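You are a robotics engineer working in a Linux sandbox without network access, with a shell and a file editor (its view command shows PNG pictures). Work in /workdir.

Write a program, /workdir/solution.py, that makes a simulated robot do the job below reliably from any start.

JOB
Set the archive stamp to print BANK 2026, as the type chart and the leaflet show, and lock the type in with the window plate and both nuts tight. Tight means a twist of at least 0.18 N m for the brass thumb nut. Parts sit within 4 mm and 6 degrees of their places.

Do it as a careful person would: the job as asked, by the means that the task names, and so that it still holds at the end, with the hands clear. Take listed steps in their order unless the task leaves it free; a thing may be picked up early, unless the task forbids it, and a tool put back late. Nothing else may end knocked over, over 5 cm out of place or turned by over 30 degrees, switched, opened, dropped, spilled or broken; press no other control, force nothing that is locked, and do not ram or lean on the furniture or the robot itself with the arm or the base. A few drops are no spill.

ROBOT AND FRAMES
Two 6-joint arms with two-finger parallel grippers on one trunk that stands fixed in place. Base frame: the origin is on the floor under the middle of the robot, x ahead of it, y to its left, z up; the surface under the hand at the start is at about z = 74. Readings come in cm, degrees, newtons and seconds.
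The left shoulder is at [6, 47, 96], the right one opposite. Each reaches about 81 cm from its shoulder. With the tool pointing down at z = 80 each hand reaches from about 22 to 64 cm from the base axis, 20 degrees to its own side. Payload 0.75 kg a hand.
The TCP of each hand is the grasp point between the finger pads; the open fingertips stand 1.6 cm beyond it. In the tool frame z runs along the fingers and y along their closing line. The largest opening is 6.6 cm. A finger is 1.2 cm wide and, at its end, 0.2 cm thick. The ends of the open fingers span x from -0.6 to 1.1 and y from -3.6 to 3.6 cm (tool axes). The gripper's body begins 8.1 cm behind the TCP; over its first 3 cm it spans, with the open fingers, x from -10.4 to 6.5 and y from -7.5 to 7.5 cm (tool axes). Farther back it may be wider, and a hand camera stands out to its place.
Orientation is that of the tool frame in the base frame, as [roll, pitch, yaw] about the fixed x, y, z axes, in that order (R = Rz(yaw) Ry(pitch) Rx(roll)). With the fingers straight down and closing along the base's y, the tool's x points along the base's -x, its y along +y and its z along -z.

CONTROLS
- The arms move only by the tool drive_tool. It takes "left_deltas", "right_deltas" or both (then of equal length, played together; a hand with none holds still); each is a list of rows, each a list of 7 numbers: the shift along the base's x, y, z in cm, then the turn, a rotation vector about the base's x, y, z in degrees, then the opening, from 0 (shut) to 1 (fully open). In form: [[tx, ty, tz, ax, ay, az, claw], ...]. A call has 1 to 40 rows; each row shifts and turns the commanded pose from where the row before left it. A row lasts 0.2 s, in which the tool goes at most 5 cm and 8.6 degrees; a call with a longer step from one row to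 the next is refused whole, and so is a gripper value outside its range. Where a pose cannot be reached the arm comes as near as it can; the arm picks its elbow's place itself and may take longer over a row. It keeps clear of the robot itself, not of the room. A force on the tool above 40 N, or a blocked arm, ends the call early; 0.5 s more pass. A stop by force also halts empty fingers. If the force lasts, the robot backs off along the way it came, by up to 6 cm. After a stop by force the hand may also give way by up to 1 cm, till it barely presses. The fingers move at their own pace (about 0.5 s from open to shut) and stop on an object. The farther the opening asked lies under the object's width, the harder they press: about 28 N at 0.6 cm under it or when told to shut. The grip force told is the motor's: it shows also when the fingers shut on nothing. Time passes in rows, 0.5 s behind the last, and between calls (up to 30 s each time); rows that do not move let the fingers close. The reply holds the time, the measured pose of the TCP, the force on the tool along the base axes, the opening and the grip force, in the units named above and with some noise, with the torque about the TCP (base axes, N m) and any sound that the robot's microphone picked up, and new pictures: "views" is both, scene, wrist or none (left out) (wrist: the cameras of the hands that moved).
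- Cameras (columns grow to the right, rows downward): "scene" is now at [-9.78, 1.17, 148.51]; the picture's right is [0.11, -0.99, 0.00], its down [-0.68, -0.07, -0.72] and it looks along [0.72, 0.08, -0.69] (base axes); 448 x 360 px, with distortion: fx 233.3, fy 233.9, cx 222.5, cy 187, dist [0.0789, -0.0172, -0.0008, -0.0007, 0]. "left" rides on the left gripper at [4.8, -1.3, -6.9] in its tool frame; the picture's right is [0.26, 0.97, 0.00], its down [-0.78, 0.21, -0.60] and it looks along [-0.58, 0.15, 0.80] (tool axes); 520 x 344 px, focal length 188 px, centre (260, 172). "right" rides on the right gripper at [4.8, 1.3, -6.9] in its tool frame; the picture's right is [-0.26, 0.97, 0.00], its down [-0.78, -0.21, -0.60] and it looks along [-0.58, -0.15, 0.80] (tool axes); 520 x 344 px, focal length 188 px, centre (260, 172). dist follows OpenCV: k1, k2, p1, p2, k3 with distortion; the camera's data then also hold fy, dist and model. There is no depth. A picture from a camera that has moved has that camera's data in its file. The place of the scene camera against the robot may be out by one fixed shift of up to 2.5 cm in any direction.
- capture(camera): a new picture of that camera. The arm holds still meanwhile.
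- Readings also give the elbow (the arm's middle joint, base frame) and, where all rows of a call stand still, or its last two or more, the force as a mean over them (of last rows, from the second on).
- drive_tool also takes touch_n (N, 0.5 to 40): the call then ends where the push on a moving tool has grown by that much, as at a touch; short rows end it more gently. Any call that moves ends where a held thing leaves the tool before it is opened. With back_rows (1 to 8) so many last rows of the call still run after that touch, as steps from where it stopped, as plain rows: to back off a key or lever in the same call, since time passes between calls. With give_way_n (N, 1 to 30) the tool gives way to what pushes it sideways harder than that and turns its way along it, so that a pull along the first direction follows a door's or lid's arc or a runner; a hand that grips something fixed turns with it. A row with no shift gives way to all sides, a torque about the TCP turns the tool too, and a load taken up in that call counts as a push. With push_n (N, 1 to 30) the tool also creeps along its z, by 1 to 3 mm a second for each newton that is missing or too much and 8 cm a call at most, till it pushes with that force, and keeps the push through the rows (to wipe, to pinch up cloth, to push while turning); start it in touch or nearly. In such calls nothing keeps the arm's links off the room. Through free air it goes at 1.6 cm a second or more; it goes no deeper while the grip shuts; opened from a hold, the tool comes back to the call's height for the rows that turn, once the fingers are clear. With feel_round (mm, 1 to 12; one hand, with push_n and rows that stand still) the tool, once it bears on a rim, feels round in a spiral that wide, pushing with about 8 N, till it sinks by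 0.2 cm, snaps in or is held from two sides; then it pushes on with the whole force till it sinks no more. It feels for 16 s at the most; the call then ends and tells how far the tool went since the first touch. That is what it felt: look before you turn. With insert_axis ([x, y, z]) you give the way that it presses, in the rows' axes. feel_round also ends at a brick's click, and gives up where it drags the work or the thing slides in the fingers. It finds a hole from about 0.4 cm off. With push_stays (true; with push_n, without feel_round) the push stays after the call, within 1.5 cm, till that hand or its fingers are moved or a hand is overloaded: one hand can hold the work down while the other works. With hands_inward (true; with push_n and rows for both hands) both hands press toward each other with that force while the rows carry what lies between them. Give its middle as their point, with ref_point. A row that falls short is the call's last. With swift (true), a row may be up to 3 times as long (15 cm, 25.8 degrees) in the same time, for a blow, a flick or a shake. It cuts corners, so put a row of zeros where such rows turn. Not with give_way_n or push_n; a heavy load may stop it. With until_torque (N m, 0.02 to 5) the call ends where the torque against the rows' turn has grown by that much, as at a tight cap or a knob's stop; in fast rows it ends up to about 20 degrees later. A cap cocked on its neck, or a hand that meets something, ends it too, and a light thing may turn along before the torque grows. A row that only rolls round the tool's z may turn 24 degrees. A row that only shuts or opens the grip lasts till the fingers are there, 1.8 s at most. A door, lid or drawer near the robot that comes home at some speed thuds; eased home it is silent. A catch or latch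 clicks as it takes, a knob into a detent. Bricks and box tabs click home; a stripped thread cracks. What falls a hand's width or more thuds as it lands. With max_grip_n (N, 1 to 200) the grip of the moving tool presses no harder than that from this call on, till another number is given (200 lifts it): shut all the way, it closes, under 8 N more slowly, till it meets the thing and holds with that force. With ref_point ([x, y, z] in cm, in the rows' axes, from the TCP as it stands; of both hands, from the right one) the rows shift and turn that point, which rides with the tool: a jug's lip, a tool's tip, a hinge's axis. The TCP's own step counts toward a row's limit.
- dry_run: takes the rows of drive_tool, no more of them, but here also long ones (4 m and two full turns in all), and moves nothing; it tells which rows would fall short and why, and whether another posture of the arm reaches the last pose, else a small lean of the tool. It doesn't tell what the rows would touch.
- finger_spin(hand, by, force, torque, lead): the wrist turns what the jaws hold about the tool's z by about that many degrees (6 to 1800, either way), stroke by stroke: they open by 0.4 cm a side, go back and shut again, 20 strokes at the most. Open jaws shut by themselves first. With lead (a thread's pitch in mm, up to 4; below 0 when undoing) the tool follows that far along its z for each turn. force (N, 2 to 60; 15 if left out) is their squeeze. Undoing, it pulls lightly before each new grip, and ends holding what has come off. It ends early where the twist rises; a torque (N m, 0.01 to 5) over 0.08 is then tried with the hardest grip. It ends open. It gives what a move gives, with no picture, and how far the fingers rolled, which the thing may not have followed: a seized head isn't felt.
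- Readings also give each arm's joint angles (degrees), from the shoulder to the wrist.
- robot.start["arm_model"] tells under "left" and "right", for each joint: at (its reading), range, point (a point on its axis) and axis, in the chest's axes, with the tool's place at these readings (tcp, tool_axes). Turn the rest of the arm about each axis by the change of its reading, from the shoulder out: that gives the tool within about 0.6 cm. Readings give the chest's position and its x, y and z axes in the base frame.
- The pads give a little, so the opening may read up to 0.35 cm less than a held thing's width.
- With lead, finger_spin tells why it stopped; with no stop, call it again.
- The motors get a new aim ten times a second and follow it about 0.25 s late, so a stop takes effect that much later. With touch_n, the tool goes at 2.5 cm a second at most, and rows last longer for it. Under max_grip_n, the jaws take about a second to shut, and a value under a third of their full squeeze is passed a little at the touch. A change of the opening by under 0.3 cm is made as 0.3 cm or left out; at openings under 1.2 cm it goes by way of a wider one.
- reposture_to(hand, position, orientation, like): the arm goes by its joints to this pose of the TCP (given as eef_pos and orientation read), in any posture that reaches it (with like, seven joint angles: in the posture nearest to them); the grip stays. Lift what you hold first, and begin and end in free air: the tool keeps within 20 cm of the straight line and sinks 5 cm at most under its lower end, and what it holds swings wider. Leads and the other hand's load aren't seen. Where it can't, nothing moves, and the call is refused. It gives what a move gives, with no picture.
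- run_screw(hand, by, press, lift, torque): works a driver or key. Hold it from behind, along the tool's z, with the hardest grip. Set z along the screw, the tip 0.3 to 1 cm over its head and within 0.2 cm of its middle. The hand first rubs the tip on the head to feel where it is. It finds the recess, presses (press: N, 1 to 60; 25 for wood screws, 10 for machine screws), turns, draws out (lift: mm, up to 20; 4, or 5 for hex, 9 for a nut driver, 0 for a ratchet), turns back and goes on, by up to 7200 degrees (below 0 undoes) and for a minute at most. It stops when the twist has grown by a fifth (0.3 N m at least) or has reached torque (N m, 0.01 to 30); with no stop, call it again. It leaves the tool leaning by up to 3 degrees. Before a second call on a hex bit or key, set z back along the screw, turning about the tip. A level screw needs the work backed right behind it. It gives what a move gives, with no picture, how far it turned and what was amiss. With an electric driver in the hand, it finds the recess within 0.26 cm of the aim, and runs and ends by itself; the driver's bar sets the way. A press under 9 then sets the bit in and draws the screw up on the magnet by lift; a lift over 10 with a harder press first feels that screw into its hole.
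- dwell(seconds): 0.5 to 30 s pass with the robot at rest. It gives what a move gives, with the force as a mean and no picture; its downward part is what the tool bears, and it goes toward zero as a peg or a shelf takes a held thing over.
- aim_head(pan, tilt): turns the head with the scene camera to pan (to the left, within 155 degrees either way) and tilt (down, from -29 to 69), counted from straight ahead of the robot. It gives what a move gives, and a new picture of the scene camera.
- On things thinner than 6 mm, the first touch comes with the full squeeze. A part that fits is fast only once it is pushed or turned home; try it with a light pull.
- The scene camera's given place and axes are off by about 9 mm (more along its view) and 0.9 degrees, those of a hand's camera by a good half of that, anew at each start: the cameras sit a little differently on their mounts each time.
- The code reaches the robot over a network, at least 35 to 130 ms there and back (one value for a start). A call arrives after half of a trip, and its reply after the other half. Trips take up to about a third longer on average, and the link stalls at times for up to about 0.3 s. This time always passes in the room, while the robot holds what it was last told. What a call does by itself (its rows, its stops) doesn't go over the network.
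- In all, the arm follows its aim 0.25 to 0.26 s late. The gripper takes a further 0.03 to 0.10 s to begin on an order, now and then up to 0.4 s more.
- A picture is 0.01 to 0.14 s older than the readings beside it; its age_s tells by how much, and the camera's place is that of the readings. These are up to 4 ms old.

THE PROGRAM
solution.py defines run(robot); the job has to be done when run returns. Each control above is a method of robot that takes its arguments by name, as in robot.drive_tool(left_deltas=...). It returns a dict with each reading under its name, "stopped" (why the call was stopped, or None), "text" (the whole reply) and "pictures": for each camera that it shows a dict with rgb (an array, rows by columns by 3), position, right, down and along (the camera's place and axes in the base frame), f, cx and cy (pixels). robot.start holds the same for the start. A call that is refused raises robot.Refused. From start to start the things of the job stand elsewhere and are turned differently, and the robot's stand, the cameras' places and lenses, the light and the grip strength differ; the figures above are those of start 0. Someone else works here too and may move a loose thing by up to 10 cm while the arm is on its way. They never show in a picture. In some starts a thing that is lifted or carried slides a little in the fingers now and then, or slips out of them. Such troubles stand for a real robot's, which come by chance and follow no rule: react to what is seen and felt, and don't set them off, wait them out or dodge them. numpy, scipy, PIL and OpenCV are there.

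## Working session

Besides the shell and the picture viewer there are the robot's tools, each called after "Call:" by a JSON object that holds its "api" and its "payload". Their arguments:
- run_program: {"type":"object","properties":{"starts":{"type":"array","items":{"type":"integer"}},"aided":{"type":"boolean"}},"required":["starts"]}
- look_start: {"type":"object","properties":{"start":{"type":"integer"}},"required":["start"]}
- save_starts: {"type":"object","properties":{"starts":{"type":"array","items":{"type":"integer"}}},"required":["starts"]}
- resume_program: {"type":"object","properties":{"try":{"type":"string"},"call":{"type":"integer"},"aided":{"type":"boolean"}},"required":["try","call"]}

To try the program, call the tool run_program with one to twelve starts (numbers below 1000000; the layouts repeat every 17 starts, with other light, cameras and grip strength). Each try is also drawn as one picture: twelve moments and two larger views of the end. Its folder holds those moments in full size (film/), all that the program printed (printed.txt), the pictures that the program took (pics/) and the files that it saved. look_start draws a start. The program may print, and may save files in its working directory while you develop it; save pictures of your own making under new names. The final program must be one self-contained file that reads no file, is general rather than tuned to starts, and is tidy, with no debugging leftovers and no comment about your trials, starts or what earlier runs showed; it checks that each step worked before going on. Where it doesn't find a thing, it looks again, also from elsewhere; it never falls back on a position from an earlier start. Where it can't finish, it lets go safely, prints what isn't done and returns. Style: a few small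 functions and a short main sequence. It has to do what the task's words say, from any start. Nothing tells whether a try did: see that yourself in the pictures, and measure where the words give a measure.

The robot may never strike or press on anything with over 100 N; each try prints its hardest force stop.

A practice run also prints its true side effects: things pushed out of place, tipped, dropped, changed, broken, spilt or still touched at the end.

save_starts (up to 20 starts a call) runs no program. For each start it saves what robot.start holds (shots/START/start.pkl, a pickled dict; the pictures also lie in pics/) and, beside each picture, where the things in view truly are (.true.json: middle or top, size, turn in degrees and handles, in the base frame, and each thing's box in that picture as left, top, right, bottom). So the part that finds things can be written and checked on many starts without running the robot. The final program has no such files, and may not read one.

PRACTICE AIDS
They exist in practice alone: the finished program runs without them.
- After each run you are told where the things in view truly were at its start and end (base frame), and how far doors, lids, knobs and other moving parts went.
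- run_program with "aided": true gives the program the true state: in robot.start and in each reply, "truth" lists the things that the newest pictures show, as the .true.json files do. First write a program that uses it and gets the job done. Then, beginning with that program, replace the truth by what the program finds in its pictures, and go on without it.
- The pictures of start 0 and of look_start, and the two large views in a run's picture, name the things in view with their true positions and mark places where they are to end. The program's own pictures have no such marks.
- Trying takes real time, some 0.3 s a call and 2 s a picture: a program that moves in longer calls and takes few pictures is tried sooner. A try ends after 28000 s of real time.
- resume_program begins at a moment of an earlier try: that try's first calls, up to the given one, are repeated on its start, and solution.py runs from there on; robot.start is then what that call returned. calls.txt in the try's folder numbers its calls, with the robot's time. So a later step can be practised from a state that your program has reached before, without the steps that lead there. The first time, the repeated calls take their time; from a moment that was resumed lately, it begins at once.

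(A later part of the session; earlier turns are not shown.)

```bash
cd /workdir && wc -l src/*.py && cat src/h_nut.py && cat src/i_main.py
```

```text
   58 src/a_geo.py
  142 src/b_models.py
  210 src/c_vision.py
  103 src/c_where.py
  196 src/d_arm.py
  110 src/e_bench.py
  138 src/f_handle.py
  126 src/g_job.py
  128 src/h_nut.py
   53 src/i_main.py
 1264 total


# ---------------------------------------------------------------- the nuts

PITCH, NUT_SEAT = .1, TABLE_Z + PLATE_SEAT + PLATE_THICKNESS
TIGHT = .18 + .05  # N m: the twist asked for, and the wrist's own friction


def leaning(arm, stud):
    """The most nearly upright pose of the tool on a stud that the arm reaches with ease."""
    bearing = np.degrees(np.arctan2(*(stud[:3, 3] - arm.shoulder)[1::-1]))
    poses = [at(*stud[:3, 3], bearing, -tilt) @ DOWN for tilt in np.arange(0, 14, .5)]
    return next((pose for pose in poses if arm.reaches(pose @ at(z=-2.5), 58.7)), poses[-1])


def nut_on(bench, arm, stud):
    """Look at a stud with the empty hand. Returns the nut on it, if there is one."""
    bench.use(arm).travel(leaning(arm, raised(stud, 5)))
    view = bench.sight_block(arm, anew=True)
    red, _, blue = np.median(view.sample(apply(stud, ring(.8, .4))[None])[0][0], 0)
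    print('  brass', red / blue)
    if red > 1.6 * blue:
        _, pose = fit(view, MODELS['nut'], raised(stud, -.6), (.1, .1, .4, .3, .3, .1), [bench.block.body])
        return Thing('nut', at(*stud[:2, 3], pose[2, 3]))


def catch_thread(arm, stud):
    """Rub the nut lightly round the end of the stud, turn it, and pull. Returns whether the thread holds it."""
    arm.glide(at(*-arm.offset(stud)) @ arm.pose, pace=.3)
    arm.press(.4)
    arm.sway(np.r_[WIGGLE * 1.6, WIGGLE * -1.2])
    before, landed = arm.twist, arm.offset(stud)
    arm.press(.3)
    arm.roll(before + 110, 12, until_torque=.15)
    arm.relax()
    low = arm.pose[2, 3]
    arm.press(-2.3)
    caught = arm.pose[2, 3] - low < .7 and arm.holds
    print('  thread', landed, 'rise %.2f' % (arm.pose[2, 3] - low), inv(arm.hold)[:3, 3], arm.hold[:3, 3])
    if caught:
        arm.press(2.3)
    else:
        arm.roll(before - 60, 12)
        arm.move(raised(arm.pose, 2), within=1)
    return caught


def start_nut(bench, arm, stud):
    """Fetch a nut and get it into the thread. After a miss it may sit askew in the fingers, so take it afresh."""
    error, tool = arm.error, leaning(arm, stud)
    for _ in range(4):
        fetch(bench, 'nut', arm, sorted(range(-180, 180, 15), key=abs), -lean(tool))
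        arm.error = error
        arm.aim(arm.command)
        hover(bench, arm, frame(stud[:3, 3], (tool @ arm.hold)[:3, :3]), .6)
        if catch_thread(arm, stud):
            arm.roll(165, 12, until_torque=.15)
            arm.relax()
            arm.load = None
            return Thing('nut', raised(stud, -.35))
        put_aside(bench, arm)
    raise Trouble('the nut does not go onto the stud')


def regrip_nut(bench, arm, nut, angle):
    """Open the fingers, turn them back to that angle and shut them round the nut, just clear of the plate."""
    arm.grip(3.8)
    arm.roll(angle)
    view = arm.look()
    score, seen = fit(view, nut.model, nut.pose, (.3, .3, .02, .3, .3, .1), [bench.block.body])
    if score < .35:
        raise Trouble('the nut is not on its stud')
    arm.align(view, frame(seen[:3, 3]), frame(nut.pose[:3, 3]))
    for _ in range(4):
        x, y, z = (*nut.pose[:2, 3], NUT_SEAT + .3) - apply(arm.pose, (0, 0, 1.6))
        if abs(z) > .18:
            arm.lift(z)
        elif np.hypot(x, y) > .15:
            arm.sway([(x, y)] * 2)
    arm.grip(0)
    print('  nut %.2f' % score, gap(nut.pose, seen)[:3], (*nut.pose[:2, 3], NUT_SEAT + .3) - apply(arm.pose, (0, 0, 1.6)), arm.width)


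def wring_nut(bench, arm, nut):
    """Turn the nut on in small steps, till it is amply tight or the fingers slip. Returns the greatest torque met."""
    regrip_nut(bench, arm, nut, -45)
    torques = []
    for angle in range(-40, 6, 5):
        arm.roll(angle, 3)
        torques.append(-arm.reading[:3, 2] @ arm.reply[arm.side + '_torque'])
        if torques[-1] > TIGHT + .1:
            break
    print('  wring', np.array(torques), arm.reply[arm.side + '_grasp_force'])
    return max(torques)


def tighten_nut(bench, arm, nut, bears):
    """Run the nut down in long strokes till it bears on the plate, then wring it till it is tight twice in a row."""
    torque = 0
    for _ in range(22):
        if bears:
            before, torque = torque, wring_nut(bench, arm, nut)
            if min(before, torque) > TIGHT:
                return
            bears = torque > .16
        else:
            regrip_nut(bench, arm, nut, -165)  # a whole number of the nut's twelve flats back
            height = max(nut.pose[2, 3] - NUT_SEAT, 0)
            bears = arm.roll(165, 23 if height > .25 else 10, until_torque=.13)
            nut.pose = raised(nut.pose, -min((arm.twist + 165) / 360 * PITCH, height))
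            print('  stroke', bears, '%.0f %.2f' % (arm.twist, height))
    raise Trouble('the nut does not get tight')


def set_nut(bench, arm, side):
    """Screw a nut onto the stud on that side, unless one is there, and make it tight."""
    stud = bench.block.pose @ at(0, side * STUD_Y, STUD_TOP)
    nut = None if arm.load else nut_on(bench, arm, stud)
    if nut:
        arm.opening = 3.8
        arm.move(at(*stud[:2, 3], NUT_SEAT + .6) @ frame(axes=leaning(arm, stud)[:3, :3]) @ at(z=-1.6), within=.2)
    tighten_nut(bench, arm, nut or start_nut(bench, arm, stud), bears=bool(nut))
    arm.grip(3.8)
    arm.move(raised(arm.pose, 4), within=1)
    nut = nut_on(bench, arm, stud)
    print('  NUT', nut and nut.pose[2, 3] - NUT_SEAT)
    if not nut or nut.pose[2, 3] > NUT_SEAT + .4:
        raise Trouble('the nut does not sit on the plate')


# ---------------------------------------------------------------- the job

def recover(bench, afresh):
    """Raise the hands. Keep what they hold, or put it down to take it afresh; look for what they have lost."""
    for arm in bench.arms:
        if not arm.holds:
            arm.load = None
            arm.grip(min(arm.width + 1.4, 6.6))
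        if arm.pose[2, 3] < TRAVEL_Z - 2:
            if arm.load and arm.load.name == 'nut':
                arm.roll(-100, 12)  # out of the thread, if it is in
            arm.move(raised(arm.pose, 4), within=1)
    if not bench.released and not any(arm.load for arm in bench.arms):
        bench.survey()
    for arm in bench.arms:
        if afresh and arm.load and arm.load.name != 'plate':
            put_aside(bench, arm)


def attempt(bench, step, *details):
    """Do a step, with several goes if need be. Returns whether it is done."""
    for count in range(8):
        try:
            if count:
                recover(bench, afresh=count % 3 == 2)
            step(bench, *details)
            return True
        except Trouble as trouble:
            print(f'Trouble: {trouble}.')
    return False


def clear_hands(bench):
    """Put down what the hands still hold, and draw them back."""
    for arm in bench.arms:
        for action in (lambda: arm.load and put_aside(bench, arm), lambda: arm.grip(6.6), arm.park):
            try:
                action()
            except Trouble as trouble:
                print(f'Trouble: {trouble}.')


def run(robot):
    bench = Bench(robot)
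    steps = [('finding the parts', Bench.survey), *((f'setting {name}', set_type, name) for name in ROW),
             ('the plate', set_plate), ('the right nut', set_nut, bench.right, -1), ('the left nut', set_nut, bench.left, 1),
             ('checking the right nut', set_nut, bench.right, -1), ('checking the left nut', set_nut, bench.left, 1)]
    while steps and attempt(bench, *steps[0][1:]):
        del steps[0]
    clear_hands(bench)
    print('Not done: ' + ', '.join(step[0] for step in steps) + '.' if steps else 'The stamp is set and locked.')
```

```bash
cd /workdir && cat src/d_arm.py src/e_bench.py
```

```text
# ---------------------------------------------------------------- the arms

TRAVEL_Z = TABLE_Z + 11  # at this height of the TCP, hand and load pass over everything


class Arm:
    """One arm with its camera. Its joints are soft and stick, so each is led by its sag and by its friction."""

    def __init__(self, robot, side):
        self.robot, self.side = robot, side
        model, picture = robot.start['arm_model'][side], robot.start['pictures'][side]
        shoulder, elbow, wrist = np.array(model['point'])[[1, 3, 5]]
        self.shoulder = shoulder + robot.start['chest position']
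        self.links = norm([elbow - shoulder, wrist - elbow, model['tcp'] - wrist], axis=1)
        self.sag, self.friction = np.array([0, -1.2, -.5, 0, 0, 0]), np.array([.1, 1.1, .45, .15, .18, .5])
        self.error = np.zeros(6)  # from the pose that is read to the pose that the camera shows
        self.load, self.hold = None, None  # the thing in the fingers, and its pose in the tool frame
        self.note(robot.start)
        self.command, self.opening = self.reading, min(self.width, 6.6)
        self.told_mount = inv(self.reading) @ told_camera(picture)
        self.mount = true_mount(picture, self.told_mount, self.width)
        self.aim(self.reading)

    def note(self, reply):
        self.reply, self.width = reply, reply[self.side + '_width']
        self.reading = at(*reply[self.side + '_eef_pos'], *reply[self.side + '_orientation'][::-1])

    @property
    def pose(self):
        return moved(self.reading, self.error)

    @property
    def twist(self):
        return self.joints(self.reading)[5]

    @property
    def holds(self):
        """Whether the fingers are as far apart as the load is wide."""
        return bool(self.load) and -.5 < self.width - self.load.span(inv(self.hold)) < .25

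    def offset(self, pose):
        """From the origin of that pose to that of the load."""
        return gap(pose, self.pose @ self.hold)[:3]

    def look(self):
        picture = self.robot.capture(camera=self.side)['pictures'][self.side]
        self.reading = told_camera(picture) @ inv(self.told_mount)
        view = hand_view(picture, self.pose @ self.mount)
        fingers = np.zeros(view.valid.shape, np.uint8)
        for hull in finger_hulls(self.width):
            cv2.fillConvexPoly(fingers, cv2.convexHull(np.int32(view.pixel(apply(self.pose, hull)).round())), 1)
        view.valid = grow(fingers, 5) == 0
        return view

    def align(self, view, seen, true):
        """Correct the poses of the hand and its view, so that what was seen at one pose lies at the other."""
        self.error = gap(self.reading, true @ inv(seen) @ self.pose)
        view.pose = self.pose @ self.mount

    def stretch(self, pose):
        return norm(apply(pose, (0, 0, -self.links[2])) - self.shoulder)

    def joints(self, pose):
        upper, fore, hand = self.links
        x, y, z = apply(pose, (0, 0, -hand)) - self.shoulder
        span = np.clip(self.stretch(pose), 5, upper + fore - .1)
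        yaw, slope = np.degrees([np.arctan2(y, x), np.arctan2(-z, np.hypot(x, y))])
        rise, fall = (np.degrees(np.arccos((a * a + span * span - b * b) / (2 * a * span)))
                      for a, b in ((upper, fore), (fore, upper)))
        wrist = inv(at(yaw=yaw, pitch=slope + fall)) @ pose @ at(pitch=-90)
        return np.r_[yaw, slope - rise, rise + fall, Rotation.from_matrix(wrist[:3, :3]).as_euler('XYX', degrees=True)]

    def tool(self, q):
        upper, fore, hand = self.links
        return (at(*self.shoulder, q[0], q[1]) @ at(upper, pitch=q[2]) @ at(fore, roll=q[3])
                @ at(pitch=q[4], roll=q[5]) @ at(hand, pitch=90))

    def reaches(self, pose, limit=59.3):
        pose = moved(pose, -self.error)
        if not 18 < self.stretch(pose) < limit:
            return False
        swivel, bend, roll = self.joints(pose)[3:]
        return abs(swivel) < 110 and 22 < bend < 108 and abs(roll) < 160

    def aim(self, command):
        """Give the commanded pose outright, so that later steps count from a known one."""
        angles = Rotation.from_matrix(command[:3, :3]).as_euler('xyz', degrees=True)
        try:
            self.note(self.robot.reposture_to(hand=self.side, position=list(command[:3, 3]), orientation=list(angles),
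                                              like=self.reply[self.side + '_joint angles']))
            self.command = command
        except self.robot.Refused:
            pass  # the earlier command stands

    def send(self, commands, **options):
        rows = []
        for command in commands:
            step = gap(self.command, command)
            count = int(max(norm(step[:3]) / 4.8, norm(step[3:]) / 8.4)) + 1
            rows += [[*step / count, self.opening / 6.6]] * count
            self.command = command
        for first in range(0, len(rows), 40):
            self.note(self.robot.drive_tool(**{self.side + '_deltas': rows[first:first + 40]}, **options))
            if self.reply['stopped']:
                reason, self.command = self.reply['stopped'], self.reading
                self.aim(self.reading)
                raise Trouble(reason)

    def glide(self, *goals, pace=3.):
        """Go through the goals on straight lines. Returns the last joint angles and the side each was led from."""
        q = self.joints(self.reading)
        side = np.clip((self.joints(self.command) - q - self.sag) / self.friction, -1, 1)
        commands = []
        for goal in goals:
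            first, goal = q, moved(goal, -self.error)
            start, last = self.tool(first), self.joints(goal)
            count = 3 + int(max(norm(goal[:3, 3] - start[:3, 3]) / pace, abs(last - first)[3:].max() / 7) * 1.3)
            for share in (1 - np.cos(np.linspace(0, np.pi, count + 1)[1:])) / 2:
                way = self.tool(first + share * (last - first))
                way[:3, 3] = start[:3, 3] + share * (goal[:3, 3] - start[:3, 3])
                before, q = q, self.joints(way)
                side = np.clip(side + (q - before) / .08, -1, 1)
                commands.append(self.tool(q + self.sag + side * self.friction))
        self.send(commands)
        return q, side

    def move(self, *goals, within=.3, tries=4):
        """Go through free air, and correct till the hand is that near to the last goal."""
        learnt, nearest = (self.sag, self.friction), np.inf
        for count in range(tries):
            before = self.joints(self.reading)
            q, side = self.glide(*goals)
            short = np.clip(q - self.joints(self.reading), -1, 1)
            far = abs(q - before).max() > 8
            self.sag = np.clip(self.sag + short * (.8 if far else .45), -4, 4)
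            self.friction = np.clip(self.friction + short * side * (.03 if far else .1), (.08, .8, .3, .1, .1, .1), 1.6)
            goals = goals[-1:]
            miss = norm(gap(self.pose, goals[0]) * (1, 1, .5, .1, .1, .1))
            if miss < within:
                return
            nearest = min(nearest, norm(gap(self.pose, goals[0])[:3]))
            if count and miss > within + 1 or count > 2 and nearest > max(.5, 2 * within):
                self.sag, self.friction = learnt
                self.relax()
                raise Trouble(f'the {self.side} hand is held back')

    def press(self, depth):
        """Bear straight down on what the tool touches, as hard as if it were aimed that much deeper; below 0, pull."""
        q, reach = self.joints(self.command), norm((self.command[:3, 3] - self.shoulder)[:2])
        levers = np.array([0, reach, reach - self.links[0] * np.cos(np.radians(q[1])), 0, 0, 0])
        self.send([self.tool(q + np.degrees(share * depth * levers / (levers @ levers))) for share in (.3, .6, 1, 1)])

    def sway(self, shifts):
        """Lead the TCP through level shifts from its aim by the wrist alone, which sticks least; a press stays on."""
        wrist = apply(self.command, (0, 0, -self.links[2]))
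        swings = [np.degrees(np.cross(self.command[:3, 2], (x, y, 0)) / self.links[2]) for x, y in shifts]
        self.send([frame(wrist, turn(swing) @ self.command[:3, :3]) @ at(z=self.links[2]) for swing in swings])

    def lift(self, height):
        """Rise or sink a little by the shoulder alone, and leave that joint free of any urge to go on."""
        angle = -np.degrees(height / norm((self.command[:3, 3] - self.shoulder)[:2]))
        q, lead = self.joints(self.command), np.array([0, np.sign(angle) * self.friction[1], 0, 0, 0, 0])
        step = np.array([0, angle, 0, 0, -angle, 0])
        self.send([self.tool(q + step * a + lead * b) for a, b in ((0, .6), (.3, 1), (.7, 1), (1, 1), (1, 1), (1, 1), (1, 0))])

    def travel(self, goal, within=.6):
        """Go up, over and down."""
        corners = [raised(pose, TRAVEL_Z - pose[2, 3]) for pose in (self.pose, goal) if pose[2, 3] < TRAVEL_Z - .5]
        self.move(*corners, goal, within=within)

    def park(self):
        place = at(self.shoulder[0] + 26, self.shoulder[1], TRAVEL_Z + 6) @ DOWN
        if norm(gap(self.pose, place)[:3]) > 5:
            self.travel(place, within=5)

    def roll(self, to, pace=23., **options):
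        """Turn the last joint to that angle. Returns whether a torque stopped it before."""
        command, angle = self.command, to - self.joints(self.command)[5]
        count = int(abs(angle) / pace) + 1
        rows = [[0, 0, 0, *command[:3, 2] * angle / count, self.opening / 6.6]] * count
        self.note(self.robot.drive_tool(**{self.side + '_deltas': rows}, **options))
        reason = self.reply['stopped'] or ''
        self.command = self.reading if reason else command @ at(yaw=angle)
        if reason:
            self.aim(command @ at(yaw=self.twist - self.joints(command)[5]))
        return 'torque' in reason

    def relax(self):
        """Stop pressing on anything."""
        self.send([self.tool(self.joints(self.reading) + self.sag)] * 2)

    def grip(self, opening):
        self.opening = opening
        self.send([self.command] * 3)


# ---------------------------------------------------------------- keeping track of the things

SEEN = .45  # the least score of a match that counts


def upright(pose, z):
    return at(*pose[:2, 3], z, heading(pose))


def viewpoint(arm, x, y, height):
    """The most nearly upright pose of the hand from which its camera sees that place on the table."""
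    bearing = np.degrees(np.arctan2(y - arm.shoulder[1], x - arm.shoulder[0]))
    poses = [at(x, y, TABLE_Z, bearing, -tilt) @ at(yaw=-bearing) @ at(2, 0, height) @ DOWN for tilt in range(0, 45, 3)]
    return next((pose for pose in poses if arm.reaches(pose, 58.5)), poses[-1])


class Bench:
    """Both arms, the block with the parts that are mounted on it, and the loose things."""

    def __init__(self, robot):
        self.left, self.right = Arm(robot, 'left'), Arm(robot, 'right')
        self.arms = self.left, self.right
        self.block, self.mounted, self.loose, self.surveys = None, [], [], 0
        self.released = None  # a part that was let go on the block and has not been checked yet

    def use(self, arm):
        (self.right if arm is self.left else self.left).park()
        return arm

    def mount(self, name, pose):
        """From now on, count a part at this pose in the block's frame as a piece of the block."""
        self.mounted.append(name)
        self.block.model = Model(self.block.model.faces + placed(MODELS[name].faces, pose))

    def survey(self):
        """Look over the whole table, each time from other places."""
        aside, views = (0, 3, -3)[self.surveys % 3], []
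        self.surveys += 1
        for arm, lanes in ((self.right, (-3, -22)), (self.left, (41, 18))):
            self.use(arm)
            for y, way in zip(lanes, (1, -1)):
                for x in (25, 34, 43, 52, 61)[::way]:
                    arm.travel(viewpoint(arm, x - abs(aside), y + aside, 14 + aside / 2), within=1.5)
                    views.append(arm.look())
        block, *things = find_things(views)
        self.loose = [thing for thing in things if thing.score > (.25 if thing.name == 'plate' else SEEN)]
        for thing in self.loose:
            thing.pose = upright(thing.pose, TABLE_Z + REST_HEIGHT * (thing.name == 'plate'))
        if self.block is None:
            self.measure_block(block)

    def measure_block(self, block):
        self.left.travel(viewpoint(self.left, *block.pose[:2, 3], 14))
        view = self.left.look()
        _, pose = search(view, [(block.model, at())], [block.pose @ at(yaw=yaw) for yaw in range(-8, 9, 2)], 3, 4)[0]
        score, pose = fit(view, block.model, pose, (1, 1, 1, 2, 2, 3), steps=(4, 2, 1))
        if score < SEEN:
            raise Trouble('the stamp block was not found')
        self.block = Thing('block', upright(pose, TABLE_Z))
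        self.left.align(view, pose, self.block.pose)

    def sight_block(self, arm, anew=False):
        """Take a picture, and correct the hand's pose by the block in it."""
        view = arm.look()
        others = [(arm.load.model, arm.pose @ arm.hold)] if arm.load else []
        slack = (.6, .6, .6, .3, .3, 1) if anew else (.4, .1, .2, .3, .3, .7)
        starts = [((8, 4, 2, 1), 0), ((4, 2, 1), 0)] + [((2, 1), x) for x in (-.5, -.25, 0, .25, .5) if not anew]
        score, pose = best(fit(view, self.block.model, self.block.pose, slack, others, steps, self.block.pose @ at(x))
                           for steps, x in starts)
        if score < SEEN:
            raise Trouble('the stamp block is not in sight')
        arm.align(view, pose, self.block.pose)
        return view

    def sight_load(self, arm, view=None):
        """Measure how the thing sits in the fingers."""
        view, thing = view or arm.look(), arm.load
        across = abs(arm.hold[1, :3])
        slack, least = np.r_[.3 - .25 * across, .3 + 3 * across], SEEN
        if thing.name == 'spacer':  # it is dim between the fingers and shows little more than its outline
            slack, least = (.01, .1, .01, .1, .1, .1), .1
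        score, pose = fit(view, thing.model, arm.pose @ arm.hold, slack, [self.block.body], (4, 2, 1))
        if score < least or not arm.holds:
            raise Trouble(f'{thing.name} is not in the fingers as it should be')
        arm.hold = inv(arm.pose) @ pose

    def sight(self, arm, thing, anew=False):
        """Take a picture of a loose thing; correct its place, and the height and lean of the hand."""
        view, z, others = arm.look(), thing.pose[2, 3], []
        if thing.name == 'plate':
            thing.pose = upright(find_plate(view, thing.pose), z)
            others = [rest_under(thing.pose)]
        elif anew:
            match = recognise(view, 'type' if thing.name in STROKES else thing.name, thing.pose[:3, 3])
            if match.name != thing.name or match.score < SEEN:
                raise Trouble(f'{thing.name} is no longer where it was')
            thing.pose = upright(match.pose, z)
        score, pose = fit(view, thing.model, thing.pose, (1, 1, .4, 1.5, 1.5, 6), others)
        if score < SEEN:
            raise Trouble(f'{thing.name} is no longer where it was')
        thing.pose = upright(pose, z)
        arm.align(view, pose, thing.pose)

    def find(self, name, arm):
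        matches = [thing for thing in self.loose if thing.name == name]
        if not matches:
            raise Trouble(f'{name} was not found')
        return min(matches, key=lambda thing: -thing.score if name == 'spacer' else norm(thing.pose[:3, 3] - arm.shoulder))
```

```bash
cd /workdir && cat src/f_handle.py src/g_job.py
```

```text
# ---------------------------------------------------------------- taking things and putting them down

def grip_pose(name, yaw, tilt=0):
    """A pose of the tool, in the frame of the thing, that holds it. At yaw 0 the fingers close along its y."""
    pad_height = {'nut': .95, 'plate': .3, 'spacer': 1.6}.get(name, 1.9)
    off_centre = 2.5 * (name == 'plate')  # so that the camera sees an end of the window from above
    return at(z=pad_height, yaw=yaw) @ at(-off_centre, pitch=tilt) @ at(.1, 0, 1) @ DOWN


def hand_outline(opening):
    """Points on the outside of the fingers, the gripper's body and the camera, in the tool frame."""
    edges = [((x0, s * (opening / 2 + .3), 1.6), (x1, s * (opening / 2 + 1.8), -3))
             for s in (-1, 1) for x0, x1 in ((-.3, -1.2), (.75, 2))]
    edges += [((x, -7.5, -8.1), (x, 7.5, -8.1)) for x in (-10.4, -5, 2, 6.5)] + [((7.5, -3.5, -6), (7.5, 3.5, -6))]
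    return np.concatenate([np.linspace(a, b, 10) for a, b in edges])


def is_free(bench, thing, pose, opening):
    """Whether the hand at that pose keeps clear of the table and of all other things."""
    points = apply(pose, hand_outline(opening))
    others = [other for other in (bench.block, *bench.loose) if other is not thing]
    return points[:, 2].min() > TABLE_Z and not any(other.blocks(points) for other in others)


def can_take(bench, arm, thing, pose, grip):
    tool = pose @ grip
    return (arm.reaches(tool) and arm.reaches(tool @ at(z=-7), 60) and arm.reaches(raised(tool, 6), 60)
            and is_free(bench, thing, tool, thing.span(grip) + 1.4))


def grasp(arm, thing, tool):
    """Go down to that pose, shut the fingers, which square the thing up between them, and lift it."""
    arm.move(tool @ at(z=-2), tool, within=.15)
    arm.grip(0)
    grip = inv(thing.pose) @ arm.pose
    skew = (np.degrees(np.arctan2(grip[1, 1], grip[0, 1])) + 45) % 90 - 45
    arm.load, arm.hold = thing, inv(grip) @ at(yaw=skew)
    arm.hold[1, 3] = 0
    if not arm.holds:
        raise Trouble(f'the fingers missed {thing.name}')
    arm.move(raised(arm.pose, 3.5), within=1)


def take(bench, arm, thing, grip):
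    def tool():
        """A round thing keeps the heading that the grip was chosen for."""
        return at(*thing.pose[:3, 3], planned if thing.name == 'nut' else heading(thing.pose)) @ grip

    planned = heading(thing.pose)
    bench.use(arm).opening = min(thing.span(grip) + 1.6, 6.6)
    arm.travel(tool() @ at(z=-7.5))
    bench.sight(arm, thing, anew=True)
    arm.move(tool() @ at(z=-3.5))
    bench.sight(arm, thing)
    bench.loose.remove(thing)
    grasp(arm, thing, tool())


def press_down(arm, pose, depth=.5):
    """Lower the load to a pose and on, till something bears it. Returns how far above the pose it stays."""
    for count in (1, 2, 3):
        arm.glide(raised(pose, -depth * count) @ inv(arm.hold), pace=1)
        above = (arm.pose @ arm.hold)[2, 3] - pose[2, 3]
        if above > .3 - depth * count:
            break
    return above


def let_go(arm, room=1.4):
    arm.relax()
    thing, thing.pose = arm.load, arm.pose @ arm.hold
    arm.load = None
    arm.grip(min(arm.width + room, 6.6))
    return thing


def put_down(bench, arm, pose):
    arm.travel(raised(pose, 1.5) @ inv(arm.hold), within=.4)
    bench.sight_load(arm)
    press_down(arm, pose)
    thing = let_go(arm, 1.8)
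    thing.pose = upright(thing.pose, TABLE_Z)
    bench.loose.append(thing)
    arm.move(arm.pose @ at(z=-4), within=1)


def free_poses(bench, thing):
    """Places on the table with room round them, those in front of the block first."""
    places = np.array([(x, y, TABLE_Z) for x in range(27, 61, 2) for y in range(-31, 50, 2)], float)
    room = np.min([other.distance(places) for other in (bench.block, *bench.loose) if other is not thing], 0)
    places = places[room > 4]
    places = places[np.argsort(norm(places[:, :2] - (33, 1), axis=1))[:25]]
    return [at(*place, yaw) for place in places for yaw in sorted(range(-180, 180, 15), key=abs)]


def put_aside(bench, arm):
    for pose in free_poses(bench, arm.load):
        if can_take(bench, arm, arm.load, raised(pose, .8), inv(arm.hold)):
            return put_down(bench, arm, pose)
    raise Trouble(f'there is no room for {arm.load.name}')


def relay(bench, thing, arm, wanted):
    """Set the thing down at a place from which that arm can take it with one of the wanted grips."""
    def awkwardness(helper, yaw, tilt):
        swivel, _, roll = helper.joints(thing.pose @ grip_pose(thing.name, yaw, tilt))[3:]
        return abs(tilt) + abs((yaw + 45) % 90 - 45) * (thing.name != 'nut') + abs(swivel) / 10 + abs(roll) / 20

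    yaws = range(0, 360, 15) if thing.name == 'nut' else [yaw + skew for yaw in range(0, 360, 90) for skew in (-16, -8, 0, 8, 16)]
    ways = [(helper, yaw, tilt) for helper in (bench.right, bench.left) for yaw in yaws for tilt in range(-44, 45, 4)]
    targets = [pose for pose in free_poses(bench, thing) if any(arm.reaches(pose @ grip, 58.5) for grip in wanted)]
    for helper, yaw, tilt in sorted(ways, key=lambda way: awkwardness(*way)):
        if can_take(bench, helper, thing, thing.pose, grip_pose(thing.name, yaw, tilt)):
            squared = grip_pose(thing.name, yaw if thing.name == 'nut' else round(yaw / 90) * 90, tilt)
            for pose in targets:
                if can_take(bench, helper, thing, pose, squared):
                    take(bench, helper, thing, grip_pose(thing.name, yaw, tilt))
                    return put_down(bench, helper, at(*pose[:3, 3], heading(pose @ squared @ helper.hold)))
    raise Trouble(f'{thing.name} is out of reach')


def fetch(bench, name, arm, yaws, tilt=0):
    """Get the thing into that hand, with the tool turned against it by one of the yaws and by the tilt."""
    wanted = [grip_pose(name, yaw, tilt) for yaw in yaws]
    if arm.load and (name == 'plate' or any(is_near(inv(arm.hold), grip, .7, .7, .6, 10) for grip in wanted)):
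        return
    for holder in bench.arms:
        if holder.load:
            put_aside(bench, holder)
    thing = bench.find(name, arm)
    for _ in range(3):
        for grip in wanted:
            if can_take(bench, arm, thing, thing.pose, grip):
                return take(bench, arm, thing, at(y=.3 * (name == 'spacer')) @ grip)
        relay(bench, thing, arm, wanted)
    raise Trouble(f'{name} could not be brought into reach')


# ---------------------------------------------------------------- the type and the plate

ROW = ('B', 'A', 'N', 'K', 'spacer', '2', '0', '2', '6')  # from the right end of the channel
WIGGLE = np.array([size * np.array([np.cos(i * np.pi / 4), np.sin(i * np.pi / 4)])
                   for i, size in enumerate([*np.linspace(.1, .28, 13), .2, .1, 0], 1)])


def hover(bench, arm, pose, height, before=0):
    """Bring the load to just over its place on the block. Measure both there, and first from higher and further right."""
    high = raised(pose, height + (3.5 if before else 2.3))
    arm.travel(at(y=-before) @ high @ inv(arm.hold))
    bench.sight_load(arm, bench.sight_block(arm, anew=True))
    arm.move(*[goal @ inv(arm.hold) for goal in [high] * bool(before) + [raised(pose, height)]], within=.15)
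    bench.sight_load(arm, bench.sight_block(arm))


def check_seated(bench, place):
    """Check that the part just let go lies at that place on the block; if not, take it up again."""
    arm, thing, seat = bench.left, bench.released, bench.block.pose @ place
    grip = grip_pose(thing.name, -90)
    arm.move(arm.pose @ at(z=min(arm.pose[2, 3] - (seat @ grip)[2, 3] - 4, 0)), within=1)
    view = bench.sight_block(arm)
    if thing.name == 'plate':
        wrong, slack = [at(z=.6), at(z=1.3), at(z=1.8)], (.2, .3, .3, 2, .3, 1)
    else:
        wrong, slack = [at(x, 0, .35, pitch=pitch) for x in (-.3, .3) for pitch in (-13, 13)], (.2, .3, .2, 2, 2, 2)
    matches = [fit(view, thing.model, guess, slack, [bench.block.body]) for guess in [seat, thing.pose] + [seat @ w for w in wrong]]
    score, thing.pose = best((score + .06 * is_near(seat, pose, .4, .5, .45, 8), pose) for score, pose in matches)
    print('SET', thing.name, '%.2f' % score, gap(seat, thing.pose))
    if score < SEEN:
        bench.released = None
        raise Trouble(f'{thing.name} is not to be seen on the block')
    if not is_near(seat, thing.pose, .4, .5, .45, 8):
        arm.opening = min(thing.span(grip) + 1.4, 6.6)
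        grasp(arm, thing, upright(thing.pose, thing.pose[2, 3]) @ grip)
        bench.released = None
        raise Trouble(f'{thing.name} did not lie in its place')
    bench.released = None
    bench.mount(thing.name, place)


def insert_type(bench, name, start):
    """Dip the front edge of the foot into the channel, draw it against the wall, straighten up and slide it home."""
    arm, depth = bench.left, RIM - FLOOR
    aside = min(.7, HALF_LENGTH - start - WIDTH[name] - .35)

    def piece(x, y, z, tilt):
        return bench.block.pose @ at(x - HALF_WIDTH, start + WIDTH[name] / 2 + y, FLOOR + z, pitch=-tilt, roll=-2) @ at(1.5)

    def lead(x, y, z, tilt):
        """Returns the height that the front edge has got to."""
        arm.glide(piece(x, y, z, tilt) @ inv(arm.hold), pace=.5)
        print('  type', np.array([x, y, z, tilt]), np.array([x, y, z]) + arm.offset(piece(x, y, z, tilt)))
        return z + arm.offset(piece(x, y, z, tilt))[2]

    fetch(bench, name, arm, [-90])
    hover(bench, arm, piece(.4, max(aside, .5), depth, 10), .6, before=3)
    lead(.4, aside, depth + .4, 10)
    touch = lead(.4, aside, -.25, 10)
    lead(-.8, aside, touch - .2, 10)
    lead(-.6, aside, -.25, 0)
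    lead(0, -.5, -.1, 0)
    above = press_down(arm, piece(0, -.3, 0, 0))
    print('  above %.2f' % above)
    if above > .4:
        raise Trouble(f'{name} does not go into the channel')


def set_type(bench, name):
    start = sum(WIDTH[other] for other in bench.mounted) - HALF_LENGTH
    if not bench.released:
        insert_type(bench, name, start)
        bench.released = let_go(bench.left)
    check_seated(bench, at(0, start + WIDTH[name] / 2, FLOOR))


def lower_plate(bench):
    """Hook a corner of the window over the end of the row, draw it against the row, level the plate and press it down."""
    arm, top = bench.left, FLOOR + 2.55 - PLATE_SEAT

    def plate(x, y, z, pitch=0, roll=0):
        return bench.block.pose @ at(x - 1.1, y + HALF_LENGTH, PLATE_SEAT + z, 0, pitch, roll) @ at(1.1, -HALF_LENGTH)

    def lead(*way):
        """Returns where the plate has got to, in the same terms."""
        arm.glide(plate(*way) @ inv(arm.hold), pace=.5)
        print('  plate', np.array(way), gap(plate(0, 0, 0), arm.pose @ arm.hold))
        return way[:3] + arm.offset(plate(*way))

    fetch(bench, 'plate', arm, [-90])
    hover(bench, arm, plate(.35, .3, top, 9, -1.5), .7)
    for pull in (.5, .75, 1):
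        touch = lead(.35, .3, top - .4, 9, -1.5)[2]
        hook = lead(.3, -.55, touch - .2, 9, -1.5)[1]
        for way in ((.3, hook + .1, touch - .2, 9), (-pull, hook + .1, touch - .2, 9), (-.7 * pull, hook + .2, touch - .45)):
            lead(*way)
        if lead(-.1, hook + .3, touch - .75)[2] < touch - .15:
            break
        lead(0, .3, top + .9)
        lead(.35, .3, top + .7, 9, -1.5)
    else:
        raise Trouble('the plate does not go over the type')
    heights = [top]
    for aside in (.55, .55, .3, .8, .55, .05, .8, .3):
        x, y, z = arm.offset(plate(0, 0, 0))
        if z > .95:
            lead(-.1, hook + aside, touch - .4)
            lead(-.05, hook + aside, touch - .75)
        else:
            lead(x, y, max(z - .3, 0))
        arm.press(.8)
        arm.sway(WIGGLE * 1.5)
        heights.append(arm.offset(plate(0, 0, 0))[2])
        print('  wiggled', arm.offset(plate(0, 0, 0)))
        if max(heights[-2:]) < .22:
            return
    raise Trouble('the plate does not go down over the studs')


def set_plate(bench):
    if not bench.released:
        lower_plate(bench)
        bench.released = let_go(bench.left)
    check_seated(bench, at(z=PLATE_SEAT))
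```

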